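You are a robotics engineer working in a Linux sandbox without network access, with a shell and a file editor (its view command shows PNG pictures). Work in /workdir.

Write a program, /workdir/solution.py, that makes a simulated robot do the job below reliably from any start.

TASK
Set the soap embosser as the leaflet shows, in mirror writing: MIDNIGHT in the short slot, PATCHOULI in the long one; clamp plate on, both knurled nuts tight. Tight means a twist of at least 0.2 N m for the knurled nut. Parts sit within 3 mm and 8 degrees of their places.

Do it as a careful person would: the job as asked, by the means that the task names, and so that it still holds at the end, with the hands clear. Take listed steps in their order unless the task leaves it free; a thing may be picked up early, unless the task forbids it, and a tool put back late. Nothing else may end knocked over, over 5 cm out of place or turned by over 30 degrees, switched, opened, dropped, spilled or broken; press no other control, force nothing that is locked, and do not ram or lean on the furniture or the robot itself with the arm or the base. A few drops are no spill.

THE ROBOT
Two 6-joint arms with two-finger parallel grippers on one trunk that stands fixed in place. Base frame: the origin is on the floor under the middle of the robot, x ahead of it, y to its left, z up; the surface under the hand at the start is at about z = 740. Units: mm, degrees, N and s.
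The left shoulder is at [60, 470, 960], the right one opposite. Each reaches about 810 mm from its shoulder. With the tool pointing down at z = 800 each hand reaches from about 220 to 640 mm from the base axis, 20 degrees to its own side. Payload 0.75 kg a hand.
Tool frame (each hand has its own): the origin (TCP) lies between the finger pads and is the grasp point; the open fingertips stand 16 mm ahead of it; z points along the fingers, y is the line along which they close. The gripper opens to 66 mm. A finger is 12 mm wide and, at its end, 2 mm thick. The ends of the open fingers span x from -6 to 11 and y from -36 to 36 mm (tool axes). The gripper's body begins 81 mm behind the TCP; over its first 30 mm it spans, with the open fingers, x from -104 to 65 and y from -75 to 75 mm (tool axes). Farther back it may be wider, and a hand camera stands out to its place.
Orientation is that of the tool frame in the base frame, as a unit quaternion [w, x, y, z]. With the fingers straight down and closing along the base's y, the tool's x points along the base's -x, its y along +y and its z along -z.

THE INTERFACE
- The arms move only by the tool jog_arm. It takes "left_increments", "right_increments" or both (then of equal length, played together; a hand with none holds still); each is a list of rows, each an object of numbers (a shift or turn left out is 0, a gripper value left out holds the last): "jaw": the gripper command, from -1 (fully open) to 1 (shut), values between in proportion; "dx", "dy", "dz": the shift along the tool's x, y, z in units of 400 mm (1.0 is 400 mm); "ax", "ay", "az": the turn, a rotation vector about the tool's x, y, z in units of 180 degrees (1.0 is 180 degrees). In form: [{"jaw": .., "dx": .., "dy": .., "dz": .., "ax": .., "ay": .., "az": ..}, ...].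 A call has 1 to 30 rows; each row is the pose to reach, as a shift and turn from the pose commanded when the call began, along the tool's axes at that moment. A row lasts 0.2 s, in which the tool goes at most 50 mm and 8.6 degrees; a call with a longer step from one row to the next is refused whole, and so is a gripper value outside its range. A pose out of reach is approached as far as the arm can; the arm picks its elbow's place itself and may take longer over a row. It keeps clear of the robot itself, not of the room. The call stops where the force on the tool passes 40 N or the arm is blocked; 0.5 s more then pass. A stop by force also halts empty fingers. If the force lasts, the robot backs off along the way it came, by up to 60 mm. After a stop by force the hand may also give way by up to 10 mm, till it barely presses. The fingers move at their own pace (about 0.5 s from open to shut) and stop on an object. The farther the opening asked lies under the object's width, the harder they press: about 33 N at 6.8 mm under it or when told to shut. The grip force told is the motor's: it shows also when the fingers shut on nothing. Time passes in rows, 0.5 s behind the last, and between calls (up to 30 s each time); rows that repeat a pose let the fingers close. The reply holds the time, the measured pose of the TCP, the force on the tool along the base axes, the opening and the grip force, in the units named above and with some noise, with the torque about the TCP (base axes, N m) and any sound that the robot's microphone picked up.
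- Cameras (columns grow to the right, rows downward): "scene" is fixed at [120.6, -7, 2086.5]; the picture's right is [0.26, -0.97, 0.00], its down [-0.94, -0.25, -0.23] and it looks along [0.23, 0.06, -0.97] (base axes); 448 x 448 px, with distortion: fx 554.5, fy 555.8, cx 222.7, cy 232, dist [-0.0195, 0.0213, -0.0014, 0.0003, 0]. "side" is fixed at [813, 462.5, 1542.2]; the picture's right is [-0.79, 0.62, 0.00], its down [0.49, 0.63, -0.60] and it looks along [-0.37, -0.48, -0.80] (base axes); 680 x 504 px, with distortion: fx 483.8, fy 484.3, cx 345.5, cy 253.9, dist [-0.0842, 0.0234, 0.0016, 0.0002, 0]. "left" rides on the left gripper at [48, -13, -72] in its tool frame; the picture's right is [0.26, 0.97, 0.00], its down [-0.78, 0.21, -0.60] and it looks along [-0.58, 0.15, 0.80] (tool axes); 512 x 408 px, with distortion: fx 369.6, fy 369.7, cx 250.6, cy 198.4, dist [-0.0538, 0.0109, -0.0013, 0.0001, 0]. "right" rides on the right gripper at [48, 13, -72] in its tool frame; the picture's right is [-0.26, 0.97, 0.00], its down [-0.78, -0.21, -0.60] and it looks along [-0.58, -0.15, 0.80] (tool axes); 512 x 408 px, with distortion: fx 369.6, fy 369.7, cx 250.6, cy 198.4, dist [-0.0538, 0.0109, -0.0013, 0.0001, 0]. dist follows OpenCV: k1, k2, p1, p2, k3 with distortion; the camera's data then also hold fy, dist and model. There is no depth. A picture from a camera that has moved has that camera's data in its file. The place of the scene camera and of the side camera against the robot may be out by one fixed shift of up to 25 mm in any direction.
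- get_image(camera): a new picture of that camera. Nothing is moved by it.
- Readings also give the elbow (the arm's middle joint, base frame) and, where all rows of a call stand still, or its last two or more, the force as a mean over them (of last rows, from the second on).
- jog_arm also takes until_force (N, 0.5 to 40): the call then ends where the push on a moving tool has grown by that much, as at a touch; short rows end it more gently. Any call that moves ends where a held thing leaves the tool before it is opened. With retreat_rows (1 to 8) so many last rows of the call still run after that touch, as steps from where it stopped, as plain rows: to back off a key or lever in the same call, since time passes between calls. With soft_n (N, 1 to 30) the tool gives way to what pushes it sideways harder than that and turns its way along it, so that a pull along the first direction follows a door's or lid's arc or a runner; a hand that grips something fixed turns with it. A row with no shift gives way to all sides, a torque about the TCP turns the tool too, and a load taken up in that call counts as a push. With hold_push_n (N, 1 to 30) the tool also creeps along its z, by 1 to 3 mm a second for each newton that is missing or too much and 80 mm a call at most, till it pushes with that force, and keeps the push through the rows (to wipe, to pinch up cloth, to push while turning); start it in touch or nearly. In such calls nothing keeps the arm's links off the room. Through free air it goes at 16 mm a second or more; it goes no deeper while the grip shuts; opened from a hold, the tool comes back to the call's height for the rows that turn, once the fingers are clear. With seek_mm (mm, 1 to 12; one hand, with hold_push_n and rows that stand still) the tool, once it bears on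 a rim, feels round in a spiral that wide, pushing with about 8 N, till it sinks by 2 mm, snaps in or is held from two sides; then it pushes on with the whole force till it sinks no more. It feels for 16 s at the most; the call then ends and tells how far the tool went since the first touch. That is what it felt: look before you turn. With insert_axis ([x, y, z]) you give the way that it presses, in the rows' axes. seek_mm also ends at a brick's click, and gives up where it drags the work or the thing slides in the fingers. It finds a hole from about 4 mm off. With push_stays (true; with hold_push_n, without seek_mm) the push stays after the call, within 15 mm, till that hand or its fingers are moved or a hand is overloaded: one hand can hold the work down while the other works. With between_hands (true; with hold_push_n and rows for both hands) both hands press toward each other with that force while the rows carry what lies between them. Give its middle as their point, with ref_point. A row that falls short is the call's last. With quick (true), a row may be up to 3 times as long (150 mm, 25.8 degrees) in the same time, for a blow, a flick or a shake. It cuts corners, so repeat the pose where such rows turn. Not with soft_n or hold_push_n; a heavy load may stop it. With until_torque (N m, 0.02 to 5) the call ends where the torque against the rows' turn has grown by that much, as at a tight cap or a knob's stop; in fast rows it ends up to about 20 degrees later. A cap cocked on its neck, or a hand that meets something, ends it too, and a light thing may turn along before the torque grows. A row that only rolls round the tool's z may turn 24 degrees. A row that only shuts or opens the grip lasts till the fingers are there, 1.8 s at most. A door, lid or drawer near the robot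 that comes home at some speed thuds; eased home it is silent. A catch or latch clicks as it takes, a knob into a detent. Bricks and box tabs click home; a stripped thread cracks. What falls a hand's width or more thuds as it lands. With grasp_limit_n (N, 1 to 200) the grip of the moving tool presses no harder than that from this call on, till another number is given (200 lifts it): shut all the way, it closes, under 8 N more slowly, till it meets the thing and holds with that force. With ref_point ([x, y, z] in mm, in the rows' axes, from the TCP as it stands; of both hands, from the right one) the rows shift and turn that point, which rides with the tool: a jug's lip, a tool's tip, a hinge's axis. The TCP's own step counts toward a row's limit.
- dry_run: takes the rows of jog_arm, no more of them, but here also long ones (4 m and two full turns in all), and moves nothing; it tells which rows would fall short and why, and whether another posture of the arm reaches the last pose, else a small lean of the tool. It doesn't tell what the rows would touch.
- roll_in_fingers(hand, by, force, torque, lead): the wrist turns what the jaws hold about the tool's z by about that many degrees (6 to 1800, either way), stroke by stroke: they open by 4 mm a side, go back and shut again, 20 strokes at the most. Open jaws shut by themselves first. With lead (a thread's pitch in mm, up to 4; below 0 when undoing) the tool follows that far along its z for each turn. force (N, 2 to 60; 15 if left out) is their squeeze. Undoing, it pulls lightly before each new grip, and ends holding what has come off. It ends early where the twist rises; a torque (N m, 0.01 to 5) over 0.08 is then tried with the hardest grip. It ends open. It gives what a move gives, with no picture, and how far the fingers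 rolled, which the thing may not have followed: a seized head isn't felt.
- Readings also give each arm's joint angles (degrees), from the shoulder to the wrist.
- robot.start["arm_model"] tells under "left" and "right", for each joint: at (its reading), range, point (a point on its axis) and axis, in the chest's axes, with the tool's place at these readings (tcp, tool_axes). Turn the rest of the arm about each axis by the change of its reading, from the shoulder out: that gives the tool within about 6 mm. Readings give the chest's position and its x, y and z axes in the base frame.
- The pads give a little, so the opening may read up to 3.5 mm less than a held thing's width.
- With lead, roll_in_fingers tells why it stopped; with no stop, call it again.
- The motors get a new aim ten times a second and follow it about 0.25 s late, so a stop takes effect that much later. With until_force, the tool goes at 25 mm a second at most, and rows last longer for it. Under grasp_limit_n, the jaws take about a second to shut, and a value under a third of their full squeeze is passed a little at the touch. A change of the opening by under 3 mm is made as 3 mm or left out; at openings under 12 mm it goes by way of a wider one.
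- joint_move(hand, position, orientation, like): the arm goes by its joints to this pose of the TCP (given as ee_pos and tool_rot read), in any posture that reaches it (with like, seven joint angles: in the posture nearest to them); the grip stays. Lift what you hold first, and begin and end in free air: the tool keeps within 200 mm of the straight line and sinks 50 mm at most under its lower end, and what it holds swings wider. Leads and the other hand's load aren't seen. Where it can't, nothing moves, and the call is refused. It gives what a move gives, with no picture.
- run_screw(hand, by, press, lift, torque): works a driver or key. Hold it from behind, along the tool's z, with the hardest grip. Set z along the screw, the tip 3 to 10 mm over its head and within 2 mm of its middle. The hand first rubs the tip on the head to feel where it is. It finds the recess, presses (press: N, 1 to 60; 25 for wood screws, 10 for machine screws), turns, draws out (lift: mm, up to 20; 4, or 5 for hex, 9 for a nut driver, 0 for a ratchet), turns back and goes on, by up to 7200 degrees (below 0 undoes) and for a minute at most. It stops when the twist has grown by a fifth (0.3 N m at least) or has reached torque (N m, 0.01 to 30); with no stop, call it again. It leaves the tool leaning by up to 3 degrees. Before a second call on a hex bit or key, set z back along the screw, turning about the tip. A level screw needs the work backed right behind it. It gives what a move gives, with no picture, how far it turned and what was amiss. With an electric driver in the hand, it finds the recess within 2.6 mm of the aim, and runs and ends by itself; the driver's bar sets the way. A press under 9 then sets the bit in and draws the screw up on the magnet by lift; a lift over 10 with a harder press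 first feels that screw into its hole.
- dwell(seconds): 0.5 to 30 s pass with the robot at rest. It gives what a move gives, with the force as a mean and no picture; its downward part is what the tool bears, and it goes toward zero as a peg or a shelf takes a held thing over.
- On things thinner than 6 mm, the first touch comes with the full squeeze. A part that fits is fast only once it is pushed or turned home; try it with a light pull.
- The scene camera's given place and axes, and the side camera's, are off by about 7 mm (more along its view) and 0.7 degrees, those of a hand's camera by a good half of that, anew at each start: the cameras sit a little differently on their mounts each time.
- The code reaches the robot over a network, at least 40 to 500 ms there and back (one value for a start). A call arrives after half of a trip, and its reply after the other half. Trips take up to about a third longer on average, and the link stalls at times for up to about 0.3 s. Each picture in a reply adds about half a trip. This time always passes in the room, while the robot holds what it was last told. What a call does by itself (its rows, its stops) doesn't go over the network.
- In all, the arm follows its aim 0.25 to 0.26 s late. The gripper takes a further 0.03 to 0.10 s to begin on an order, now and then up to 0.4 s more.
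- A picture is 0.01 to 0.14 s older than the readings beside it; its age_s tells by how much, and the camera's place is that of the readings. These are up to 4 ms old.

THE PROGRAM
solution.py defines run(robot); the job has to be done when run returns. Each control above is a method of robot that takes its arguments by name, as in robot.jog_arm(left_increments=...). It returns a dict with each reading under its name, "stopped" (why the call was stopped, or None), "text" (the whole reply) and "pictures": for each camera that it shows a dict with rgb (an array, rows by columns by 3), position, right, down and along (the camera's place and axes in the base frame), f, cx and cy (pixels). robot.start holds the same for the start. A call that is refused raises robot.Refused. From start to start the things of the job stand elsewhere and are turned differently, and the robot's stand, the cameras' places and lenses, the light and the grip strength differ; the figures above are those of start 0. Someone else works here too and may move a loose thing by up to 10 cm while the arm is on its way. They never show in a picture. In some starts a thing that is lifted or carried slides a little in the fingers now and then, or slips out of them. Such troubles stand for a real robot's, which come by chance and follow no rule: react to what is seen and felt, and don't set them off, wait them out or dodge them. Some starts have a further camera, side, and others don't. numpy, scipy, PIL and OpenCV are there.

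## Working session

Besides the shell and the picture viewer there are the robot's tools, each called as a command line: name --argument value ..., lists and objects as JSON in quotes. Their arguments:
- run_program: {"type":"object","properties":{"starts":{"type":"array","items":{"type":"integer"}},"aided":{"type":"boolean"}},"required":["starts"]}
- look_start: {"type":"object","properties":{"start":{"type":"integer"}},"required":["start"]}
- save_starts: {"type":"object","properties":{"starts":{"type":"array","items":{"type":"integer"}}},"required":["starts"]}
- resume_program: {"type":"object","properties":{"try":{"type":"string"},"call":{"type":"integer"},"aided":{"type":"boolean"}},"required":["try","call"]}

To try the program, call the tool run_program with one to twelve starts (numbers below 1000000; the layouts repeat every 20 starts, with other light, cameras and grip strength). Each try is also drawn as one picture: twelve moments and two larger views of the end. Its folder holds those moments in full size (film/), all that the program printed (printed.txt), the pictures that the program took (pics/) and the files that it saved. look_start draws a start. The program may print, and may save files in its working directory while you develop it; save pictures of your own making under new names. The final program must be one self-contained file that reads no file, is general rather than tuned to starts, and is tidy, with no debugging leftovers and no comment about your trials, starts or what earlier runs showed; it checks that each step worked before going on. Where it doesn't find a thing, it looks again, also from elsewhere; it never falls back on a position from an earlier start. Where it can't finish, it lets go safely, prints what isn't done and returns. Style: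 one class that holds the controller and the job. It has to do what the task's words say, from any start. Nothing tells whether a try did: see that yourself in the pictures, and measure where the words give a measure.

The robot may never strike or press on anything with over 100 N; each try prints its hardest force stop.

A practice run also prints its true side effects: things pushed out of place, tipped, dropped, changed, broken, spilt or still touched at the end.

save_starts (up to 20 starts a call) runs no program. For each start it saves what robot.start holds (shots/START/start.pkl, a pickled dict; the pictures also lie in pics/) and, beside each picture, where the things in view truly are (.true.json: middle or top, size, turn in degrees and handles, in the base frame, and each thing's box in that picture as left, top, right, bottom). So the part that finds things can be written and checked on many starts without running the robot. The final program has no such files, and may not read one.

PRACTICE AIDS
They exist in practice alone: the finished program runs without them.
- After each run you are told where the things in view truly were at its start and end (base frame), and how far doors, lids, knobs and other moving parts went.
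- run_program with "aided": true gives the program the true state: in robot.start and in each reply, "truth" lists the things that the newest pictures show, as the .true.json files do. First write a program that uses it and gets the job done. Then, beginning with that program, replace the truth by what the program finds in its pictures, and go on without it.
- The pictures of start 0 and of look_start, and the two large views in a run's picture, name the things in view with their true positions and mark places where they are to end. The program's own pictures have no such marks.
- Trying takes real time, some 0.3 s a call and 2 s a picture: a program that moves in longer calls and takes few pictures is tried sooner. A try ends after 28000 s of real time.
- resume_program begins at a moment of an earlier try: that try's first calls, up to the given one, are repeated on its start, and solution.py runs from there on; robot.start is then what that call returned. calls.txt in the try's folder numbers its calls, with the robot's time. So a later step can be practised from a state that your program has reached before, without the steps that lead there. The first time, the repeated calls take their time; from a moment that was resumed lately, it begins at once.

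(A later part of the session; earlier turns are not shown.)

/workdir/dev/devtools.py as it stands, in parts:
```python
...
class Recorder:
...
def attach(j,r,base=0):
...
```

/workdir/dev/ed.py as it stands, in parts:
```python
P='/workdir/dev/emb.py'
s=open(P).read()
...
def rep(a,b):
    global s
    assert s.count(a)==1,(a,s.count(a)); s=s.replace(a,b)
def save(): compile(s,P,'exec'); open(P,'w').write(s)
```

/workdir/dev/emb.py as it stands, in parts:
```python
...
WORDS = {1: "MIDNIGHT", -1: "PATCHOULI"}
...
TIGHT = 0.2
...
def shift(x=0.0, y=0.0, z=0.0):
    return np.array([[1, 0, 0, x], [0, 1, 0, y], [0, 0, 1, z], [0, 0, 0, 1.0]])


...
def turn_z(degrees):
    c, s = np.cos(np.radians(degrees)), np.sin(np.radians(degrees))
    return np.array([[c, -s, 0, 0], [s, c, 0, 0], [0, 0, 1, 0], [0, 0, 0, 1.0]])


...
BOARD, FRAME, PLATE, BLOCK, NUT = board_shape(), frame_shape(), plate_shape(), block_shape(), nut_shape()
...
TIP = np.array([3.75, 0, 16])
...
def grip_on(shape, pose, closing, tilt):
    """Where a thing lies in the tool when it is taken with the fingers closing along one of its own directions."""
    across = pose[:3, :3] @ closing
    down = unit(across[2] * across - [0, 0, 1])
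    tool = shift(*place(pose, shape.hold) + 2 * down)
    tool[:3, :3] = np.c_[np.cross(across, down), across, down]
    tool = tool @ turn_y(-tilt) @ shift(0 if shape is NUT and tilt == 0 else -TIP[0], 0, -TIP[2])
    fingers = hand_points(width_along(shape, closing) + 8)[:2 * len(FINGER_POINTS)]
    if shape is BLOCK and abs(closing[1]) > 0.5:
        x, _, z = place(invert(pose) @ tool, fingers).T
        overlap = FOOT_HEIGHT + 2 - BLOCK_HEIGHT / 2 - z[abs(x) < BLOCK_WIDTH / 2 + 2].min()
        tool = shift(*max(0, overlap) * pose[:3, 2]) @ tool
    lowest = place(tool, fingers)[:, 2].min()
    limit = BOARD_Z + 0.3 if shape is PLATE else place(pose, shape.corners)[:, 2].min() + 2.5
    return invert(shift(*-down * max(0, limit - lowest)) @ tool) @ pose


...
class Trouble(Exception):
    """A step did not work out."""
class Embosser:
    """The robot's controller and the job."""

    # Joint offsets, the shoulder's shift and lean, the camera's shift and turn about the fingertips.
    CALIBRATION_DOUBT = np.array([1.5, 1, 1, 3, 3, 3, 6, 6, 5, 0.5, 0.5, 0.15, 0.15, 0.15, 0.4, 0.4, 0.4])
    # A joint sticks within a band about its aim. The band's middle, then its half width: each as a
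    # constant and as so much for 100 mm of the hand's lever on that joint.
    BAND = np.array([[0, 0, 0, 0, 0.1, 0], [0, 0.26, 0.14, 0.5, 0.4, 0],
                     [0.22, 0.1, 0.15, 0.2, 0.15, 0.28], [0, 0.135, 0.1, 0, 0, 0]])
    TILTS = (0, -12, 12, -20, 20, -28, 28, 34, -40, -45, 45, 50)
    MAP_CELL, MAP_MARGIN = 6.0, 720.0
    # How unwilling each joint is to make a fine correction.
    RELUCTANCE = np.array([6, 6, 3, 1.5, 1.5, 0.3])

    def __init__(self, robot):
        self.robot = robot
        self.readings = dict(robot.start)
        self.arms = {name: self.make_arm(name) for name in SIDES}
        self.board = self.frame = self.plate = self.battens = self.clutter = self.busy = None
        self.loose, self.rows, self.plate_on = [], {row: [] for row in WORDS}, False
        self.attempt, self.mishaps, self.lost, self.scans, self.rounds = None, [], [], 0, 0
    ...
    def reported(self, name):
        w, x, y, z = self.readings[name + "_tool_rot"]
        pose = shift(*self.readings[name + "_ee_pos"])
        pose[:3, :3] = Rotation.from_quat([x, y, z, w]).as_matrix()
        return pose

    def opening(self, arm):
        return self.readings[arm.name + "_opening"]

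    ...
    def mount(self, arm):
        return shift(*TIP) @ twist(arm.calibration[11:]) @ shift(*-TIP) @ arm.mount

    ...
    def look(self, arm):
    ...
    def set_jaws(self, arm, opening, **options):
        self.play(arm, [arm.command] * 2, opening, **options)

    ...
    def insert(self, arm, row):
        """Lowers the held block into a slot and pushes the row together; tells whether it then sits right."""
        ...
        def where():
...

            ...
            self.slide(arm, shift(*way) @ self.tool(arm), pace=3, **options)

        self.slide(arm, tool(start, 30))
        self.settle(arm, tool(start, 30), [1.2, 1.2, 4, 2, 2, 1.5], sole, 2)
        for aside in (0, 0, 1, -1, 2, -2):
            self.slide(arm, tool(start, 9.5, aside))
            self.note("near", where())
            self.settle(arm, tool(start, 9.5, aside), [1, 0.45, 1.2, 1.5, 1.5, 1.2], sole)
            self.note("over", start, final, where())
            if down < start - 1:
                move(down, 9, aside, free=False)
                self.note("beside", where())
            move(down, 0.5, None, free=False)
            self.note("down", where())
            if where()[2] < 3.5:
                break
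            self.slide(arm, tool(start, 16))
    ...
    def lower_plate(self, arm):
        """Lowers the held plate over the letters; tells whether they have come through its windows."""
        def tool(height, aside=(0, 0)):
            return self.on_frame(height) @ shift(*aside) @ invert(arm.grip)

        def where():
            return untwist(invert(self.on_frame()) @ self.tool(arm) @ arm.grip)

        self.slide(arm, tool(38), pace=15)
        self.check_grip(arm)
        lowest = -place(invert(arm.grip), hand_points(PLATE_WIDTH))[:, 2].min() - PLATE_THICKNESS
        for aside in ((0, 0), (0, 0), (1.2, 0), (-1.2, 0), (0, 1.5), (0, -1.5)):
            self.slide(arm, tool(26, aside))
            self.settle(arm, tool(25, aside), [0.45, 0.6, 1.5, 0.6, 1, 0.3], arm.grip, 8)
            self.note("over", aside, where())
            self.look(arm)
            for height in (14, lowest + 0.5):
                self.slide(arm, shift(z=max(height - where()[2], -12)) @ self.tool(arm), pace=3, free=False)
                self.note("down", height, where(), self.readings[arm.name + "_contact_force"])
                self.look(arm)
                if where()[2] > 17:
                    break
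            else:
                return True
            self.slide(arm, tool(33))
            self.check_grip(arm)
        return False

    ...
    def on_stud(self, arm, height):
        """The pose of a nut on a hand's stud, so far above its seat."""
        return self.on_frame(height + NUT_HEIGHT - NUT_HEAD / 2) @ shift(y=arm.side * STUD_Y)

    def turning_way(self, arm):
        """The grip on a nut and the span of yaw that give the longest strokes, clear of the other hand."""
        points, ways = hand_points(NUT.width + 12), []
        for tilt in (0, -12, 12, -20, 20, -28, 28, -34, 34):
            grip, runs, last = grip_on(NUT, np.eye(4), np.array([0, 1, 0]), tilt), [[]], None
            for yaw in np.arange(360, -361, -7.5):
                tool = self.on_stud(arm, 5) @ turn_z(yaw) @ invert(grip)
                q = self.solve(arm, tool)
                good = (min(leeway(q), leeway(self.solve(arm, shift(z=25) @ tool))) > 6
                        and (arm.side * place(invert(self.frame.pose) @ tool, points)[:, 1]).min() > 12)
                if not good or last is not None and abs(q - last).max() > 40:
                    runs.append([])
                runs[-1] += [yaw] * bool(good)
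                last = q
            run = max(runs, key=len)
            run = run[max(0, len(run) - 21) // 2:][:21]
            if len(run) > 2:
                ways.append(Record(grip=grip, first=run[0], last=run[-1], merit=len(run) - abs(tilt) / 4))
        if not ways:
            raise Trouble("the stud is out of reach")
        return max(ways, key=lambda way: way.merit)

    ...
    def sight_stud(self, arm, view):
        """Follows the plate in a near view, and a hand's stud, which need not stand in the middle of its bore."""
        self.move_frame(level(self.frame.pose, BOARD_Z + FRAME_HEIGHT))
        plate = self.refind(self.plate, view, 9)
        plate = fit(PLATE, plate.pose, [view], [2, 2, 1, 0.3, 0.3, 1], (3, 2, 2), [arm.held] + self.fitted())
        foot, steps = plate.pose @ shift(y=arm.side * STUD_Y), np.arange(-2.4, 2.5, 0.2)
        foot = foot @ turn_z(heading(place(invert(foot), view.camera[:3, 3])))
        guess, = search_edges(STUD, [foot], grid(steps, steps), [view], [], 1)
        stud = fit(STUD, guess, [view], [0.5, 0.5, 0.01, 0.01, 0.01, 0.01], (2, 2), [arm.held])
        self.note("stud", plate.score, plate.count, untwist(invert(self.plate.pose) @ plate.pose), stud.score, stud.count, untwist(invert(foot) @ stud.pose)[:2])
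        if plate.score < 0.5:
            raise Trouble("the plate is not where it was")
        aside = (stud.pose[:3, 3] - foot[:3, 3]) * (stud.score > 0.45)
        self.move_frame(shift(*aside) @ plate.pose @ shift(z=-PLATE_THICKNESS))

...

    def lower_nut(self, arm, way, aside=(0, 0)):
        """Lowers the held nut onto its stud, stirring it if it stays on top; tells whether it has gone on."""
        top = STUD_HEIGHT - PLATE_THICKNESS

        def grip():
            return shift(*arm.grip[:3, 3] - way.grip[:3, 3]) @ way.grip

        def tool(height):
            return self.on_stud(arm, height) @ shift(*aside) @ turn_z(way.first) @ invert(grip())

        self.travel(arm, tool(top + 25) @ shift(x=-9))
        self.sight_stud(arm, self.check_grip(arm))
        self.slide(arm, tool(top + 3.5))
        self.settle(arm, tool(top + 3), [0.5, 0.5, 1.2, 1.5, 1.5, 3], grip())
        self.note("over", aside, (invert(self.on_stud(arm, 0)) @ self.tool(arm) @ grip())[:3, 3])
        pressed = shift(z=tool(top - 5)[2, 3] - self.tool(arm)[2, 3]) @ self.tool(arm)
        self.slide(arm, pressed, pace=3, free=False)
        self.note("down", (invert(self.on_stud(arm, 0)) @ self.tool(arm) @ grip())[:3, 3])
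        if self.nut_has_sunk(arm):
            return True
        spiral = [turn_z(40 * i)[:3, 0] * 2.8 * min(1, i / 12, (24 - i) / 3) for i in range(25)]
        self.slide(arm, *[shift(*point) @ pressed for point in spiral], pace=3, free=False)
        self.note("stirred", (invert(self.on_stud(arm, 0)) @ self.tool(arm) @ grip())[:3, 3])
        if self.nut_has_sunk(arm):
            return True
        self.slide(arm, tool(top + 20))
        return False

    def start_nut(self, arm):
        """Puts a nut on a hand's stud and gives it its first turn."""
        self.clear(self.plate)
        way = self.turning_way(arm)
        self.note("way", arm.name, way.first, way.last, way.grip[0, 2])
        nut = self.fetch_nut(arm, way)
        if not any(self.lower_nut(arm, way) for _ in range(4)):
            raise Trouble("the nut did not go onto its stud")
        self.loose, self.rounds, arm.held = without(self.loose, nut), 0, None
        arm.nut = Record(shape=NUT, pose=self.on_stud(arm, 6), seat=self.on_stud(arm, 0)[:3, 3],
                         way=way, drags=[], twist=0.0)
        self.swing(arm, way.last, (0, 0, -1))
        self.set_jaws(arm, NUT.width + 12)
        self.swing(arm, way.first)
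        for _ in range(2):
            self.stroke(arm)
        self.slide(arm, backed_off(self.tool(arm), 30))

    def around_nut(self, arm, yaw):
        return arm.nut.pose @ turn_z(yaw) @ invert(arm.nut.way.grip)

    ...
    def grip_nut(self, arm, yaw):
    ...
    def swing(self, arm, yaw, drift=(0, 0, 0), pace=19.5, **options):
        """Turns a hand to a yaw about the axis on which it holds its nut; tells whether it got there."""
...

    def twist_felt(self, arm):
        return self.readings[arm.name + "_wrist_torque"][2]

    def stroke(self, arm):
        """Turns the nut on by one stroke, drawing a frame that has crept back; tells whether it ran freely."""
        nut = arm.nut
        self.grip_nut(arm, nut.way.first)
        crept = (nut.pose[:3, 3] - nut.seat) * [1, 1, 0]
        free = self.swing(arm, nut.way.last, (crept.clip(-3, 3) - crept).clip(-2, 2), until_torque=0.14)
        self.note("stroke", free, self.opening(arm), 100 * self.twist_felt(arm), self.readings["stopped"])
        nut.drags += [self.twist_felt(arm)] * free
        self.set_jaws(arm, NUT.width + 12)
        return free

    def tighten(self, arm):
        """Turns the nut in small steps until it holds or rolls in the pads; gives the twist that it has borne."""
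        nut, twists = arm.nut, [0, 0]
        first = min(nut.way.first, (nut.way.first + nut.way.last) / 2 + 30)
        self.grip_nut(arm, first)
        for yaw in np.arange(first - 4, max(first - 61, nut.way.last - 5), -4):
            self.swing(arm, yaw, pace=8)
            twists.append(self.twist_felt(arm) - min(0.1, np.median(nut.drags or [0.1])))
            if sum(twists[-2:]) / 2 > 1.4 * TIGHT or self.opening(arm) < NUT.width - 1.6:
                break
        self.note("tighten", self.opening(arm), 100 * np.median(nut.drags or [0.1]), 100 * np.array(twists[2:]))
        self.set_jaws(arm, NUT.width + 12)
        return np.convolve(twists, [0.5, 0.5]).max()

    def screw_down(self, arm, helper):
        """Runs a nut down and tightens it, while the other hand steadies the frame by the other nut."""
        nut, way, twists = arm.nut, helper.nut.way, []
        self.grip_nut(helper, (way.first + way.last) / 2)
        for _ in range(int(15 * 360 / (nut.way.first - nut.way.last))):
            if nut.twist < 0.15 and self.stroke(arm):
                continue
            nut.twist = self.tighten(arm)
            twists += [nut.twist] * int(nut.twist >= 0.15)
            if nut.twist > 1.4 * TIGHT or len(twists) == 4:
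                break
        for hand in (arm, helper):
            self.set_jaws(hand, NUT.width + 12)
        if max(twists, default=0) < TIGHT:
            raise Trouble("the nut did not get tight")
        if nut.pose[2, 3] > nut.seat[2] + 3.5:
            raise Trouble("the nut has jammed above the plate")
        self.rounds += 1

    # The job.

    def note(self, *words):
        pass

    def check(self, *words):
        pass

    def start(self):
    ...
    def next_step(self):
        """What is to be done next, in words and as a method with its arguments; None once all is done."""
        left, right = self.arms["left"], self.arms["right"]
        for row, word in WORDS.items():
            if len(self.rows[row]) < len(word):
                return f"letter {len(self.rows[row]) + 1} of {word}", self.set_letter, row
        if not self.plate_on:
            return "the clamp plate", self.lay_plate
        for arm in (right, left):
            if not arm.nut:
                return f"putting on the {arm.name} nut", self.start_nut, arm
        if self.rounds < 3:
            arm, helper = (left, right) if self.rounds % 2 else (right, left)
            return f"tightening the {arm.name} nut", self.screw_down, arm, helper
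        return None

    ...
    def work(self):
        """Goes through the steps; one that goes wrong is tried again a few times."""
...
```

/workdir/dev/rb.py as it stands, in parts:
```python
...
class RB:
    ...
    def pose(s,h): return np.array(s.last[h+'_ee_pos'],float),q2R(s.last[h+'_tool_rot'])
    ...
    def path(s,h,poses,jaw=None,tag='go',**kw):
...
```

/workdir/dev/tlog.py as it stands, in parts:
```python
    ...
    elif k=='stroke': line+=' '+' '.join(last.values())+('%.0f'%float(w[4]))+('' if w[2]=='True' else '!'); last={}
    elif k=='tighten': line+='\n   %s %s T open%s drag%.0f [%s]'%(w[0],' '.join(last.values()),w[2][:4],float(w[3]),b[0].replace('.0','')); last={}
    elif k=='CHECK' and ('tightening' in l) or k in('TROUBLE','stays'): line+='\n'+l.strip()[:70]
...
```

```bash
cd /workdir && cat dev/ed.py 2>/dev/null | head -20 || true; cp dev/emb.py dev/emb_022.py; cat > e.py <<'E'
import sys; sys.path.insert(0,'/workdir/dev')
from ed import rep,sub,save
rep("shift(0 if shape is NUT and tilt == 0 else -TIP[0], 0, -TIP[2])","shift(*-TIP)")
rep("if plate.score < 0.5:\n            raise Trouble(\"the plate is not where it was\")","if plate.score < 0.4:\n            raise Trouble(\"the plate is not where it was\")")
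rep("def lower_nut(self, arm, way, aside=(0, 0)):","def lower_nut(self, arm, way):")
rep(" @ shift(*aside) @ turn_z(way.first)"," @ turn_z(way.first)")
rep('self.note("over", aside, ','self.note("over", ')
rep("for _ in range(4)):\n            raise Trouble(\"the nut did not go onto","for _ in range(6)):\n            raise Trouble(\"the nut did not go onto")
rep("""seat=self.on_stud(arm, 0)[:3, 3],
                         way=way, drags=[], twist=0.0)""","""seat=self.on_stud(arm, 0)[:3, 3], way=way, twist=0.0)""")
rep("return arm.nut.pose @ turn_z(yaw) @ invert(arm.nut.way.grip)","return arm.nut.pose @ shift(z=0.7) @ turn_z(yaw) @ invert(arm.nut.way.grip)")
s=open('/workdir/dev/emb.py').read()
old=s[s.index("    def twist_felt"):s.index("    # The job.")]
rep(old,'''    def twist_felt(self, arm):
        """The twist on a hand's nut, by the torque in the wrist's last joint."""
        along = self.reported(arm.name)[:3, 2]
        return along @ self.readings[arm.name + "_wrist_torque"] / along[2] - self.WRIST_FRICTION

    @staticmethod
    def way_back(nut):
        """The shift that draws a frame back that has crept under the turning."""
        crept = (nut.pose[:3, 3] - nut.seat) * [1, 1, 0]
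        return (crept.clip(-2, 2) - crept).clip(-6, 6)

    def stroke(self, arm):
        """Turns the nut on by one stroke; tells whether it ran freely."""
        nut = arm.nut
        self.grip_nut(arm, nut.way.first)
        free = self.swing(arm, nut.way.last, self.way_back(nut), until_torque=0.14)
        self.note("stroke", free, self.opening(arm), 100 * self.twist_felt(arm), self.readings["stopped"])
        self.set_jaws(arm, NUT.width + 12)
        return free

    def tighten(self, arm):
        """Turns the nut in small steps until it holds or rolls in the pads; gives the twist that it has borne."""
        nut, twists = arm.nut, [0, 0]
        first = min(nut.way.first, nut.way.middle + 24)
        self.grip_nut(arm, first)
        for yaw in np.arange(first - 4, max(first - 49, nut.way.last - 5), -4):
            self.swing(arm, yaw, self.way_back(nut) / 16, pace=8)
            twists.append(self.twist_felt(arm))
            if sum(twists[-2:]) / 2 > 1.5 * TIGHT or self.opening(arm) < NUT.width - 1.6:
                break
        self.note("tighten", self.opening(arm), 0, 100 * np.array(twists[2:]))
        self.set_jaws(arm, NUT.width + 12)
        return np.convolve(twists, [0.5, 0.5]).max()

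    def screw_down(self, arm, helper):
        """Runs a nut down and tightens it, while the other hand steadies the frame by the other nut."""
        nut, twists = arm.nut, []
        self.grip_nut(helper, helper.nut.way.middle)
        for _ in range(int(15 * 360 / (nut.way.first - nut.way.last))):
            if nut.twist < 0.7 * TIGHT and self.stroke(arm):
                continue
            nut.twist = self.tighten(arm)
            if nut.twist >= 0.7 * TIGHT:
                twists.append(nut.twist)
                if nut.twist > 1.5 * TIGHT or len(twists) >= (3 if max(twists) > TIGHT else 7):
                    break
        for hand in (arm, helper):
            self.set_jaws(hand, NUT.width + 12)
        if max(twists, default=0) < TIGHT:
            raise Trouble("the nut did not get tight")
        if nut.pose[2, 3] > nut.seat[2] + 3.5:
            raise Trouble("the nut has jammed above the plate")
        self.rounds += 1

''')
rep("""                ways.append(Record(grip=grip, first=run[0], last=run[-1], merit=len(run) - abs(tilt) / 4))""",
"""                ways.append(Record(grip=grip, first=run[0], middle=np.mean(run), last=run[-1],
                                   merit=len(run) - abs(tilt) / 4))""")
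rep("if self.rounds < 3:","if self.rounds < 4:")
rep("    MAP_CELL, MAP_MARGIN = 6.0, 720.0\n","    MAP_CELL, MAP_MARGIN = 6.0, 720.0\n    WRIST_FRICTION = 0.06\n")
save()
E
python e.py && cat > solution.py <<'E'
import sys; sys.path.insert(0,'/workdir/dev')
import emb, devtools, traceback
from emb import *
def run(robot):
    r=devtools.Recorder(robot); j=Embosser(r); devtools.attach(j,r)
    try: j.start(); emb.WORDS.update({1:'',-1:''}); j.work()
    except Exception: traceback.print_exc(file=sys.stdout,limit=-2)
    r.save()
E
python -c "import sys; sys.path.insert(0,'dev'); import emb"; sed -n '/# The plate\.$/,/# The nuts. Each/p' dev/emb.py
```

```text
P='/workdir/dev/emb.py'
s=open(P).read()
def sub(a,b,new):
    global s
    assert s.count(a)==1,(a,s.count(a))
    i=s.index(a); k=s.index(b,i) if b else len(s)
    s=s[:i]+new+s[k:]
def rep(a,b):
    global s
    assert s.count(a)==1,(a,s.count(a)); s=s.replace(a,b)
def save(): compile(s,P,'exec'); open(P,'w').write(s)
    # The plate.

    def on_frame(self, height=0.0):
        """The pose of the plate on the frame, or so far above its seat."""
        return self.frame.pose @ shift(z=PLATE_THICKNESS + height)

    def lower_plate(self, arm):
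        """Lowers the held plate over the letters; tells whether they have come through its windows."""
        def tool(height, aside=(0, 0)):
            return self.on_frame(height) @ shift(*aside) @ invert(arm.grip)

        def where():
            return untwist(invert(self.on_frame()) @ self.tool(arm) @ arm.grip)

        self.slide(arm, tool(38), pace=15)
        self.check_grip(arm)
        lowest = -place(invert(arm.grip), hand_points(PLATE_WIDTH))[:, 2].min() - PLATE_THICKNESS
        for aside in ((0, 0), (0, 0), (1.2, 0), (-1.2, 0), (0, 1.5), (0, -1.5)):
            self.slide(arm, tool(26, aside))
            self.settle(arm, tool(25, aside), [0.45, 0.6, 1.5, 0.6, 1, 0.3], arm.grip, 8)
            self.note("over", aside, where())
            self.look(arm)
            for height in (14, lowest + 0.5):
                self.slide(arm, shift(z=max(height - where()[2], -12)) @ self.tool(arm), pace=3, free=False)
                self.note("down", height, where(), self.readings[arm.name + "_contact_force"])
                self.look(arm)
                if where()[2] > 17:
                    break
            else:
                return True
            self.slide(arm, tool(33))
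            self.check_grip(arm)
        return False

    def lay_plate(self):
        plate = self.plate

        def wanted(arm, grip):
            if leeway(self.solve(arm, self.on_frame(38) @ invert(grip))) < 4:
                return np.inf
            return self.effort(arm, plate, self.on_frame(8), grip) + 8 * abs(grip[0, 2] + 0.35)

        self.clear(self.frame)
        self.clear(plate)
        for _ in range(3):
            grasp = self.plan(plate, wanted, [0])
            self.note("plate", grasp.arm.name, grasp.tilt, grasp.cost)
            if apart(plate.pose, self.frame.pose) > 40:
                self.use(grasp.arm)
                self.travel(grasp.arm, self.on_frame(38) @ invert(grasp.grip), opening=FULL_OPENING)
                self.sight_frame(self.look(grasp.arm))
            self.approach(plate, grasp)
            self.pick(plate, grasp)
            if not self.lower_plate(grasp.arm):
                break
            view, held = self.release(grasp.arm), plate.pose
            found = max((fit(PLATE, guess, [view], [2, 2, 4, 2, 2, 1], (10, 7, 5, 3, 2), self.fitted())
                         for guess in (self.on_frame(), held)), key=lambda found: found.score)
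            plate.pose = found.pose
            self.note("laid", found.score, found.count, untwist(invert(self.on_frame()) @ found.pose), found.spread)
            if found.score < 0.5:
                break
            if place(invert(self.on_frame()) @ found.pose, grid([0], (-STUD_Y, STUD_Y)))[:, 2].max() < 3:
                self.plate.pose, self.plate_on = self.on_frame(), True
                self.move_frame(level(found.pose, BOARD_Z + FRAME_HEIGHT))
                return
        raise Trouble("the plate did not go down over the letters")

    # The nuts. Each hand works the stud on its own side.Traceback (most recent call last):
  File "/workdir/e.py", line 7, in <module>
    rep('self.note("over", aside, ','self.note("over", ')
    ~~~^^^^^^^^^^^^^^^^^^^^^^^^^^^^^^^^^^^^^^^^^^^^^^^^^^
  File "/workdir/dev/ed.py", line 10, in rep
    assert s.count(a)==1,(a,s.count(a)); s=s.replace(a,b)
           ^^^^^^^^^^^^^
AssertionError: ('self.note("over", aside, ', 2)
```

```bash
cd /workdir && python - <<'E'
s=open('e.py').read()
s=s.replace("""rep('self.note("over", aside, ','self.note("over", ')""","""rep('self.note("over", aside, (inv','self.note("over", (inv')
rep('where())\\n            self.look(arm)\\n','where())\\n')
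rep('"_contact_force"])\\n                self.look(arm)\\n','"_contact_force"])\\n')""")
open('e.py','w').write(s)
E
python e.py && cp dev/wrap.py solution.py && python -c "import sys; sys.path.insert(0,'dev'); import emb; print('ok')"; grep -n "way_back\|WRIST_FR" dev/emb.py | wc -l
```

```text
ok
5
```

run_program --starts '[14,16,9,2,17,3]'

```text
start 14: the program ran to its end; ended at 2235 s after 1321 calls; force stops 0; side effects: none; picture: runs/023_start14/film.png
truly, at the start (base frame, mm): clamp plate middle [342.0, 6.0, 762.0], turned -90.0 degrees; letter m block middle [541.0, -153.0, 754.0], turned -152.0 degrees; letter i block middle [550.0, -32.0, 747.0], turned 19.0 degrees; letter d block middle [266.0, -62.0, 754.0], turned 147.0 degrees; letter n block middle [473.0, -141.0, 762.0], turned -161.0 degrees; letter i block middle [520.0, 260.0, 762.0], turned -80.0 degrees; letter g block middle [248.0, 160.0, 747.0], turned -166.0 degrees; letter h block middle [258.0, 136.0, 748.0], turned -86.0 degrees; letter t block middle [399.0, -138.0, 762.0], turned -52.0 degrees; letter p block middle [314.0, -216.0, 762.0], turned 63.0 degrees; letter a block middle [296.0, 255.0, 762.0], turned -10.0 degrees; letter t block middle [344.0, -265.0, 762.0], turned 174.0 degrees; letter c block middle [323.0, 145.0, 762.0], turned -162.0 degrees; letter h block middle [397.0, 20.0, 762.0], turned 89.0 degrees; letter o block middle [546.0, -235.0, 747.0], turned -38.0 degrees; letter u block middle [564.0, -108.0, 748.0], turned -87.0 degrees
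truly, at the end (base frame, mm): clamp plate middle [452.0, 11.0, 764.0], turned -94.0 degrees; letter m block middle [464.0, -40.0, 770.0], turned -94.0 degrees; letter i block middle [439.0, 67.0, 770.0], turned 86.0 degrees; letter d block middle [465.0, -12.0, 770.0], turned -94.0 degrees; letter n block middle [466.0, 2.0, 770.0], turned -94.0 degrees; letter i block middle [467.0, 16.0, 770.0], turned 86.0 degrees; letter g block middle [468.0, 30.0, 770.0], turned -94.0 degrees; letter h block middle [435.0, 11.0, 770.0], turned -94.0 degrees; letter t block middle [433.0, -17.0, 770.0], turned -94.0 degrees; letter p block middle [431.0, -45.0, 770.0], turned -94.0 degrees; letter a block middle [432.0, -31.0, 770.0], turned -94.0 degrees; letter t block middle [471.0, 57.0, 770.0], turned -94.0 degrees; letter c block middle [434.0, -3.0, 770.0], turned -94.0 degrees; letter h block middle [469.0, 44.0, 770.0], turned 86.0 degrees; letter o block middle [436.0, 25.0, 770.0], turned 86.0 degrees; letter u block middle [437.0, 39.0, 770.0], turned -94.0 degrees

start 16: the program ran to its end; ended at 2579 s after 1486 calls; force stops 0; side effects: none; picture: runs/023_start16/film.png
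truly, at the start (base frame, mm): clamp plate middle [342.0, 156.0, 762.0], turned -90.0 degrees; letter m block middle [522.0, 38.0, 762.0], turned 75.0 degrees; letter i block middle [248.0, 165.0, 747.0], turned 23.0 degrees; letter d block middle [519.0, 242.0, 762.0], turned -75.0 degrees; letter n block middle [505.0, -110.0, 762.0], turned -66.0 degrees; letter i block middle [546.0, 310.0, 754.0], turned -79.0 degrees; letter g block middle [268.0, 333.0, 754.0], turned 116.0 degrees; letter h block middle [466.0, 342.0, 762.0], turned 99.0 degrees; letter t block middle [497.0, -80.0, 762.0], turned -81.0 degrees; letter p block middle [265.0, 39.0, 754.0], turned -70.0 degrees; letter a block middle [354.0, 430.0, 762.0], turned 125.0 degrees; letter t block middle [538.0, -2.0, 754.0], turned -149.0 degrees; letter c block middle [540.0, 146.0, 754.0], turned 158.0 degrees; letter h block middle [246.0, 283.0, 748.0], turned 17.0 degrees; letter o block middle [255.0, 117.0, 747.0], turned 128.0 degrees; letter u block middle [323.0, -8.0, 762.0], turned -147.0 degrees
truly, at the end (base frame, mm): clamp plate middle [429.0, 154.0, 764.0], turned -102.0 degrees; letter m block middle [435.0, 104.0, 770.0], turned -102.0 degrees; letter i block middle [426.0, 213.0, 770.0], turned 78.0 degrees; letter d block middle [441.0, 131.0, 770.0], turned -102.0 degrees; letter n block middle [444.0, 145.0, 770.0], turned -103.0 degrees; letter i block middle [447.0, 158.0, 770.0], turned -103.0 degrees; letter g block middle [450.0, 172.0, 770.0], turned -103.0 degrees; letter h block middle [453.0, 185.0, 770.0], turned -103.0 degrees; letter t block middle [456.0, 199.0, 770.0], turned -103.0 degrees; letter p block middle [402.0, 103.0, 770.0], turned -102.0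 degrees; letter a block middle [405.0, 118.0, 770.0], turned -103.0 degrees; letter t block middle [408.0, 131.0, 770.0], turned -103.0 degrees; letter c block middle [411.0, 145.0, 770.0], turned -103.0 degrees; letter h block middle [414.0, 158.0, 770.0], turned -103.0 degrees; letter o block middle [417.0, 172.0, 770.0], turned -103.0 degrees; letter u block middle [420.0, 185.0, 770.0], turned -103.0 degrees

start 9: the program ran to its end; ended at 2066 s after 1086 calls; force stops 0; side effects: none; picture: runs/023_start9/film.png
truly, at the start (base frame, mm): clamp plate middle [442.0, 56.0, 762.0], turned -90.0 degrees; letter m block middle [616.0, -28.0, 762.0], turned 50.0 degrees; letter i block middle [396.0, 202.0, 762.0], turned 126.0 degrees; letter d block middle [552.0, 209.0, 762.0], turned 172.0 degrees; letter n block middle [413.0, -183.0, 762.0], turned 25.0 degrees; letter i block middle [365.0, -71.0, 747.0], turned -177.0 degrees; letter g block middle [581.0, 311.0, 762.0], turned 55.0 degrees; letter h block middle [656.0, 265.0, 748.0], turned 104.0 degrees; letter t block middle [443.0, 223.0, 762.0], turned -149.0 degrees; letter p block middle [504.0, -207.0, 762.0], turned -145.0 degrees; letter a block middle [421.0, 300.0, 762.0], turned 43.0 degrees; letter t block middle [364.0, -160.0, 754.0], turned 70.0 degrees; letter c block middle [398.0, 249.0, 762.0], turned 126.0 degrees; letter h block middle [493.0, 261.0, 762.0], turned 12.0 degrees; letter o block middle [638.0, 103.0, 754.0], turned -176.0 degrees; letter u block middle [452.0, -234.0, 754.0], turned 0.0 degrees
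truly, at the end (base frame, mm): clamp plate middle [548.0, 57.0, 764.0], turned -91.0 degrees; letter m block middle [564.0, 8.0, 770.0], turned -91.0 degrees; letter i block middle [565.0, 22.0, 770.0], turned 89.0 degrees; letter d block middle [565.0, 36.0, 770.0], turned -91.0 degrees; letter n block middle [565.0, 49.0, 770.0], turned 90.0 degrees; letter i block middle [533.0, 112.0, 770.0], turned -90.0 degrees; letter g block middle [565.0, 77.0, 770.0], turned -90.0 degrees; letter h block middle [533.0, 56.0, 770.0], turned -91.0 degrees; letter t block middle [565.0, 105.0, 770.0], turned -90.0 degrees; letter p block middle [532.0, 1.0, 770.0], turned -91.0 degrees; letter a block middle [532.0, 15.0, 770.0], turned -91.0 degrees; letter t block middle [533.0, 29.0, 770.0], turned -91.0 degrees; letter c block middle [533.0, 43.0, 770.0], turned -91.0 degrees; letter h block middle [565.0, 91.0, 770.0], turned -90.0 degrees; letter o block middle [533.0, 70.0, 770.0], turned -91.0 degrees; letter u block middle [533.0, 84.0, 770.0], turned -90.0 degrees
Trouble with putting on the right nut: it is not where it should be.
Trouble with putting on the left nut: no way to take it was found.
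Trouble with putting on the left nut: no way to take it was found.
Trouble with putting on the left nut: no way to take it was found.
Trouble with putting on the left nut: no way to take it was found.
Trouble with putting on the left nut: no way to take it was found.
Trouble with putting on the left nut: no way to take it was found.

start 2: the program ran to its end; ended at 2374 s after 1389 calls; force stops 0; side effects: none; picture: runs/023_start2/film.png
truly, at the start (base frame, mm): clamp plate middle [342.0, 156.0, 762.0], turned -90.0 degrees; letter m block middle [554.0, 130.0, 747.0], turned -61.0 degrees; letter i block middle [299.0, 319.0, 762.0], turned -7.0 degrees; letter d block middle [519.0, 339.0, 762.0], turned 125.0 degrees; letter n block middle [451.0, -87.0, 762.0], turned -85.0 degrees; letter i block middle [431.0, 308.0, 762.0], turned -66.0 degrees; letter g block middle [267.0, 207.0, 754.0], turned 146.0 degrees; letter h block middle [336.0, 427.0, 762.0], turned 128.0 degrees; letter t block middle [329.0, 3.0, 762.0], turned -102.0 degrees; letter p block middle [325.0, -106.0, 762.0], turned -80.0 degrees; letter a block middle [544.0, 168.0, 747.0], turned -168.0 degrees; letter t block middle [509.0, 40.0, 762.0], turned -107.0 degrees; letter c block middle [543.0, 188.0, 747.0], turned -22.0 degrees; letter h block middle [346.0, 328.0, 762.0], turned 38.0 degrees; letter o block middle [542.0, -13.0, 754.0], turned 114.0 degrees; letter u block middle [266.0, 41.0, 754.0], turned 48.0 degrees
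truly, at the end (base frame, mm): clamp plate middle [435.0, 160.0, 764.0], turned -102.0 degrees; letter m block middle [441.0, 109.0, 770.0], turned -102.0 degrees; letter i block middle [431.0, 217.0, 770.0], turned -101.0 degrees; letter d block middle [447.0, 137.0, 770.0], turned -102.0 degrees; letter n block middle [449.0, 150.0, 770.0], turned -102.0 degrees; letter i block middle [452.0, 164.0, 770.0], turned -102.0 degrees; letter g block middle [455.0, 177.0, 770.0], turned -102.0 degrees; letter h block middle [420.0, 163.0, 770.0], turned -102.0 degrees; letter t block middle [461.0, 204.0, 770.0], turned -102.0 degrees; letter p block middle [408.0, 109.0, 770.0], turned -102.0 degrees; letter a block middle [411.0, 122.0, 770.0], turned -102.0 degrees; letter t block middle [414.0, 135.0, 770.0], turned -102.0 degrees; letter c block middle [417.0, 149.0, 770.0], turned -102.0 degrees; letter h block middle [458.0, 191.0, 770.0], turned 78.0 degrees; letter o block middle [422.0, 176.0, 770.0], turned 78.0 degrees; letter u block middle [425.0, 190.0, 770.0], turned -102.0 degrees
Trouble with letter 2 of PATCHOULI: it is not in the fingers as it should be.
Trouble with letter 2 of PATCHOULI: it is not in the fingers as it should be.

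start 17: the program ran to its end; ended at 3526 s after 2166 calls; force stops 0; side effects: none; picture: runs/023_start17/film.png
truly, at the start (base frame, mm): clamp plate middle [392.0, 106.0, 762.0], turned -90.0 degrees; letter m block middle [562.0, 26.0, 762.0], turned -82.0 degrees; letter i block middle [446.0, -8.0, 762.0], turned 168.0 degrees; letter d block middle [593.0, 84.0, 754.0], turned 176.0 degrees; letter n block middle [567.0, -187.0, 754.0], turned 71.0 degrees; letter i block middle [373.0, 382.0, 762.0], turned -24.0 degrees; letter g block middle [335.0, 358.0, 762.0], turned 33.0 degrees; letter h block middle [588.0, 243.0, 754.0], turned -45.0 degrees; letter t block middle [317.0, 122.0, 754.0], turned -69.0 degrees; letter p block middle [528.0, -90.0, 762.0], turned 158.0 degrees; letter a block middle [446.0, 269.0, 762.0], turned -129.0 degrees; letter t block middle [430.0, -193.0, 754.0], turned -152.0 degrees; letter c block middle [594.0, 194.0, 754.0], turned 82.0 degrees; letter h block middle [367.0, 260.0, 762.0], turned 151.0 degrees; letter o block middle [317.0, -145.0, 754.0], turned -161.0 degrees; letter u block middle [593.0, -80.0, 754.0], turned -16.0 degrees
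truly, at the end (base frame, mm): clamp plate middle [468.0, 107.0, 764.0], turned -109.0 degrees; letter m block middle [468.0, 56.0, 770.0], turned -109.0 degrees; letter i block middle [473.0, 69.0, 770.0], turned 71.0 degrees; letter d block middle [477.0, 82.0, 770.0], turned -109.0 degrees; letter n block middle [482.0, 95.0, 770.0], turned 71.0 degrees; letter i block middle [486.0, 108.0, 770.0], turned -109.0 degrees; letter g block middle [491.0, 121.0, 770.0], turned -109.0 degrees; letter h block middle [454.0, 112.0, 770.0], turned -109.0 degrees; letter t block middle [500.0, 147.0, 770.0], turned -109.0 degrees; letter p block middle [436.0, 59.0, 770.0], turned -109.0 degrees; letter a block middle [440.0, 72.0, 770.0], turned -109.0 degrees; letter t block middle [445.0, 86.0, 770.0], turned -109.0 degrees; letter c block middle [449.0, 99.0, 770.0], turned -109.0 degrees; letter h block middle [496.0, 134.0, 770.0], turned 71.0 degrees; letter o block middle [458.0, 125.0, 770.0], turned -109.0 degrees; letter u block middle [463.0, 138.0, 770.0], turned -109.0 degrees
Trouble with the clamp plate: it is not in the fingers as it should be.
Trouble with putting on the left nut: it slipped out of the fingers.
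Trouble with tightening the right nut: the nut did not get tight.

start 3: the program ran to its end; ended at 2511 s after 1316 calls; force stops 0; side effects: none; picture: runs/023_start3/film.png
truly, at the start (base frame, mm): clamp plate middle [392.0, 106.0, 762.0], turned -90.0 degrees; letter m block middle [363.0, -112.0, 762.0], turned -148.0 degrees; letter i block middle [318.0, 41.0, 754.0], turned 67.0 degrees; letter d block middle [537.0, 304.0, 762.0], turned -27.0 degrees; letter n block middle [394.0, -167.0, 762.0], turned -179.0 degrees; letter i block middle [302.0, 368.0, 747.0], turned 81.0 degrees; letter g block middle [363.0, 363.0, 762.0], turned -173.0 degrees; letter h block middle [570.0, 80.0, 762.0], turned -165.0 degrees; letter t block middle [488.0, -151.0, 762.0], turned -122.0 degrees; letter p block middle [508.0, -70.0, 762.0], turned -107.0 degrees; letter a block middle [533.0, 341.0, 762.0], turned 26.0 degrees; letter t block middle [534.0, -108.0, 762.0], turned 3.0 degrees; letter c block middle [605.0, 180.0, 748.0], turned 169.0 degrees; letter h block middle [299.0, 224.0, 747.0], turned 11.0 degrees; letter o block middle [445.0, 76.0, 762.0], turned -167.0 degrees; letter u block middle [606.0, -75.0, 747.0], turned 43.0 degrees
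truly, at the end (base frame, mm): clamp plate middle [484.0, 110.0, 764.0], turned -100.0 degrees; letter m block middle [491.0, 58.0, 770.0], turned -100.0 degrees; letter i block middle [493.0, 72.0, 770.0], turned 80.0 degrees; letter d block middle [496.0, 85.0, 770.0], turned -100.0 degrees; letter n block middle [498.0, 99.0, 770.0], turned 80.0 degrees; letter i block middle [478.0, 166.0, 770.0], turned 80.0 degrees; letter g block middle [503.0, 127.0, 770.0], turned -100.0 degrees; letter h block middle [505.0, 140.0, 770.0], turned 80.0 degrees; letter t block middle [508.0, 155.0, 770.0], turned -100.0 degrees; letter p block middle [458.0, 57.0, 770.0], turned -100.0 degrees; letter a block middle [461.0, 70.0, 770.0], turned -100.0 degrees; letter t block middle [463.0, 84.0, 770.0], turned -100.0 degrees; letter c block middle [466.0, 97.0, 770.0], turned -100.0 degrees; letter h block middle [468.0, 111.0, 770.0], turned -100.0 degrees; letter o block middle [470.0, 125.0, 770.0], turned 80.0 degrees; letter u block middle [473.0, 139.0, 770.0], turned -100.0 degrees
```

```bash
cd /workdir && export OMP_NUM_THREADS=1; sed -i 's/drag%.0f //; s/w\[2\]\[:4\],float(w\[3\]),b\[0\]/w[2][:4],b[0]/' dev/tlog.py; python dev/tlog.py 023_start14 0 9999 | cut -c1-260 | head -24; python dev/tlog.py 023_start17 0 9999 | cut -c1-420 | head -42
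```

```text
 r(0,-0 z5.8)4 r(-1,-0 z5.2)0 l(-0,1 z4.7)2 l(-2,0 z4.0)-0
864 CHECK tightening the right nut l(-1,-0 z4.1) r(-2,-1 z3.7)-2 r(-3,-1 z3.0)1 r(-3,-0 z2.9)0 r(-3,-0 z2.6)-0 r(-2,-0 z2.1)5 r(-1,0 z2.1)0 r(1,1 z1.8)1 r(2,0 z1.2)-2 r(2,1 z0.7)-5 r(2,1 z0.1)1 r(2,1 z-0.5)0 r(2,1 z-0.9)-31!
   970 r(1,1 z-1.1) T open24.6 [14.1 15.9 6.1 12.9 18.2 21.7 17.7 8.7 10.1 9.5 10.5 2.3]
   990 r(-5,1 z-1.0) T open23.9 [16.8 17.4 9.8 6.8 9.6 20.7 12 17.9 21.6 4.1 13.7 15.6]
   1010 r(-4,2 z-1.0) T open24.8 [21.1 14.5 15.3 6.1 3.3 16 25.8 22.6 12.6 7.2 12.4 -0.5]
1013 CHECK tightening the left nut r(-7,1 z-1.3) l(0,3 z3.8)1 l(-0,3 z3.1)7 l(-1,3 z2.7)4 l(-2,3 z2.5)5 l(-2,3 z2.0)-0 l(-3,4 z1.5)2 l(-3,4 z1.0)4 l(-3,3 z0.8)3 l(-2,3 z0.4)2 l(-2,3 z-0.2)4 l(-2,3 z-0.4)3 l(-2,3 z-0.6)-30!
   1137 l(-2,4 z-0.4) T open0.00 [7.4 1.6 13.6 23.2 21.5 21.1 13.9 -0.5 3.5 9.2 13.9 -6.1]
   1158 l(-6,0 z-0.4) T open24.6 [10 4.9 7.2 16.2 25.1 27.2 17.9 14 14.7 9.5 7.5 12.2]
   1178 l(-4,1 z-0.6) T open24.4 [7.2 9.4 7.1 3.9 15.1 18.1 19.2 16.6 4.4 3.7 7.7 12.3]
1181 CHECK tightening the right nut
   1207 l(1,1 z-0.1) r(-5,0 z-1.5) T open24.8 [14.5 16.4 12.8 9.2 8.9 16.2 28.5 25.3 18.4 18.8 15.6 8.9]
   1224 r(-7,2 z-1.2) T open24.9 [23.1 17.1 11.6 9.9 4.5 12.1 21.9 21.4 20.2 13.6 15.5 9.4]
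   1241 r(-7,2 z-1.2) T open25.1 [22.7 15.4 14.4 12.3 12.6 11.2 21.5 28.5 27.8 21.4 18.2 11.2]
1244 CHECK tightening the left nut
   1270 r(-7,3 z-1.1) l(1,3 z0.4) T open24.9 [16 12.9 9.3 4.1 11.2 14.1 22.6 18.7 17.8 9.7 8.6 4.5]
   1290 l(3,4 z-0.2) T open25.1 [17.2 17.5 16 8.2 12.5 13.3 27.3 16.1 18.5 10 9.2 3.8]
   1310 l(4,4 z-0.3) T open25.1 [22.3 18.9 15 5.8 4.4 15.4 22.9 26.3 17.4 14.9 10.3 8.2]

647 TROUBLE it is not in the fingers as it should be r(-0,-0 z6.2)-6 r(-0,-0 z5.9)-7
786 TROUBLE it slipped out of the fingers
843 stays right 0.77 0.77 [0.3 -0.6 2.8] l(-2,0 z5.6)7 l(-0,0 z5.0)1
899 CHECK tightening the right nut l(0,0 z5.3) r(-1,-0 z5.5)-10 r(-1,-0 z5.3)-11 r(-1,0 z4.9)-12 r(-3,0 z4.7)-12 r(-4,-0 z4.6)-11 r(-4,1 z4.5)-11 r(-2,1 z3.8)-19 r(-4,1 z3.8)-16 r(-2,-0 z3.8)-12 r(-1,0 z3.6)-10 r(-2,0 z3.2)-21 r(-2,0 z3.0)-16 r(-3,0 z2.8)-14 r(-3,1 z2.5)-8 r(-4,0 z2.2)-21 r(-5,1 z1.6)-17 r(-4,1 z1.3)-16 r(-4,3 z1.0)-12 r(-4,3 z0.2)-17 r(-3,3 z0.2)-8 r(-5,2 z-0.1)-33!
   1107 r(-5,2 z-0.4) T open24.5 [-1.7 17.2 20.6 19.4 12.5 11.8 -1.4 3 -1.2 -8.3 8.1 27.5]
   1127 r(-10,3 z-0.3) T open24.5 [0.6 -6.5 -4.2 13.9 18.2 7.1 4.9 5.6 8.4 4.6 12.1 21.4]
   1147 r(-10,2 z0.1) T open24.5 [5.9 7.1 -5.2 6.4 -1.5 -1.8 11 -4.2 -1.3 5.6 6.9 10.2] r(-18,2 z0.0)-19!
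   1177 r(-20,3 z-0.1) T open24.5 [8.4 -0.1 -2.8 14 31 7.9 7.1 5.2 4.2 3.2 8 18.6]
1180 CHECK tightening the left nut r(-21,2 z-0.1) l(2,1 z5.4)4 l(1,1 z4.0)3 l(2,0 z3.3)3 l(1,0 z3.1)5 l(2,-0 z2.5)8 l(0,1 z2.1)11 l(-1,1 z1.8)3 l(1,0 z1.4)1 l(1,0 z0.8)3 l(1,0 z0.5)8 l(3,-1 z-0.0)6 l(3,-1 z-0.5)-31!
   1287 l(3,-0 z-1.0) T open24.8 [21.3 25.1 22.1 17.2 14.1 10.1 7.1 0.3 19.1 23.4 21.3 18.5]
   1306 l(3,0 z-1.3) T open24.8 [6.2 17.9 19.8 20 14.8 10.9 10.1 2 3 11.9 20.8 25.1]
   1325 l(5,-1 z-1.4) T open24.5 [7.2 9.8 21.9 27.7 22.9 18.9 10.6 8.6 9 12.1 22.1 26.3]
1328 CHECK tightening the right nut
   1353 l(10,-1 z-1.1) r(-21,-1 z0.2) T open24.5 [6.5 -5.3 -11.4 3.4 7.2 10.2 2.4 -2.7 -6.3 -3.9 -1.8 2.2] r(-21,-0 z0.4)-29!
   1379 r(-26,-0 z0.2) T open0.00 [9.6 2.8 -1.9 -1.2 -0.4 6.6 1.4 -2] r(-28,1 z-0.0)-20!
   1409 r(-33,1 z-0.1) T open24.5 [8.2 11.4 -5.6 -13.7 4.9 9.1 12.7 10.1 6.8 -1.3 0.6 -12.1] r(-37,2 z-0.1)-14!
   1437 r(-41,2 z-0.2) T open24.5 [14.3 4.4 -2.3 -16.6 -2.9 11.4 11 4.3 2 2.2 6.9 -6] r(-42,2 z0.0)17 r(-43,2 z0.1)-17!
   1472 r(-45,2 z-0.1) T open24.5 [8.4 0.5 -0 -5.5 -21.2 -7.3 11.2 4.3 5.3 7.9 12.2 -6.9] r(-46,2 z0.1)-18!
   1499 r(-46,3 z-0.2) T open25.1 [18 13.5 -3.7 -0.2 -11.4 -20.7 -2.5 9 12 8.6 8.9 4.3]
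   1518 r(-46,3 z-0.3) T open24.8 [-5.6 4.6 -8.1 -9 -11.9 -15.1 -3.3 16.9 6.7 -2.5 -0.6 -12.4] r(-47,3 z-0.2)-19!
   1545 r(-48,3 z-0.6) T open25.1 [9.4 8.6 5 -3 -8.6 -14 7.2 9.1 9.5 5.6 -0.3 -7.1] r(-50,4 z-0.3)-24!
   1575 r(-49,3 z-0.6) T open25.4 [17.5 7.5 8 -2.5 -1.7 -14 4.3 10.4 11.9 2.7 0.1 -4.7] r(-52,5 z-0.7)-19!
   1605 r(-51,4 z-0.8) T open25.1 [21.4 7.2 4.2 -2.3 -4.8 -11.9 8.7 12.9 15.2 0.4 -0.7 -1.4]
   1625 r(-52,4 z-0.6) T open25.1 [22.9 12.7 9.5 6.2 0.9 -9.1 -2.4 2 7.7 11.7 3.8 -14.3]
   1645 r(-52,4 z-0.5) T open25.1 [16.7 10.1 7.6 -1.1 -4.7 -9.7 -10.3 10.2 7.7 6.8 -1.7 1.1] r(-55,5 z-0.5)-9!
   1675 r(-55,4 z-0.5) T open25.1 [12 14.5 4.7 2.9 -1.5 -6 -13.3 -5.9 8 14.1 8.1 14.8] r(-55,4 z-0.2)-16!
   1705 r(-57,3 z-0.3) T open24.8 [6.8 20 4.8 0.5 8.6 -8.1 -15.4 -11.3 -1.1 7.9 17.8 -6.8] r(-59,4 z-0.1)18 r(-59,4 z-0.0)-8!
   1744 r(-59,4 z-0.1) T open22.0 [11.5 16 9.3 4.8 5.4 -6.7 -9.4 -5.2 5.8 10.4 11.6 -6.9] r(-57,4 z-0.2)-15!
   1774 r(-58,5 z-0.8) T open25.1 [15.2 16.8 9.1 2.7 4.2 -3.4 -6.6 -12.1 7.7 10.6 17.6 13.8]
   1794 r(-59,6 z-0.1) T open25.1 [9.5 14.3 21 5.8 -2.1 -5.5 -12.9 -16.1 1.7 15.5 5.2 9.5]
   1814 r(-60,6 z-0.7) T open25.1 [6.3 15.8 3 2.8 -2 -7.3 -10.5 -12.2 -0.4 11.1 9.1 7.8] r(-61,7 z-0.7)-11!
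   1844 r(-62,6 z-0.7) T open25.1 [4.8 15.2 6.9 15.4 -3.4 -7 -15.8 -18 -2.7 16.1 10.6 5.5] r(-62,6 z-0.4)13 r(-63,6 z0.1)-7!
   1883 r(-64,6 z-0.8) T open24.8 [-2.8 16.2 11.6 11.9 5.9 4.2 -11.1 -1.4 2.6 16.2 13.1 11.6]
   1901 r(-65,7 z-0.6) T open24.5 [-13.6 3.7 9.2 2.8 1.6 -5.6 -12.2 -9.1 -11.7 8.5 -0.2 1.2] r(-66,7 z-0.1)7 r(-66,6 z-0.3)-16!
   1937 r(-67,6 z-0.4) T open24.2 [3.9 -2.9 -7.6 8.6 19.8 7 2.2 0.1 -10.1 -8.7 -15.9 1.1]
1940 TROUBLE the nut did not get tight
1995 stays left 0.76 0.76 [1.7 0.7 -3.1]
1995 stays right 0.76 0.76 [0.2 -0.7 -1.1]
1995 CHECK tightening the right nut
   2021 l(6,-6 z-0.4) r(-67,5 z0.3) T open24.2 [0.4 0.4 -1.1 2.5 -0.3 1.9 7.3 5.7 26.1 24.2 13.2 -6]
   2041 r(-67,5 z-0.2) T open25.1 [24.8 8.8 7.6 12.3 1.2 -0.7 0.5 7.1 14.4 16.7 7.7 -2.9]
```

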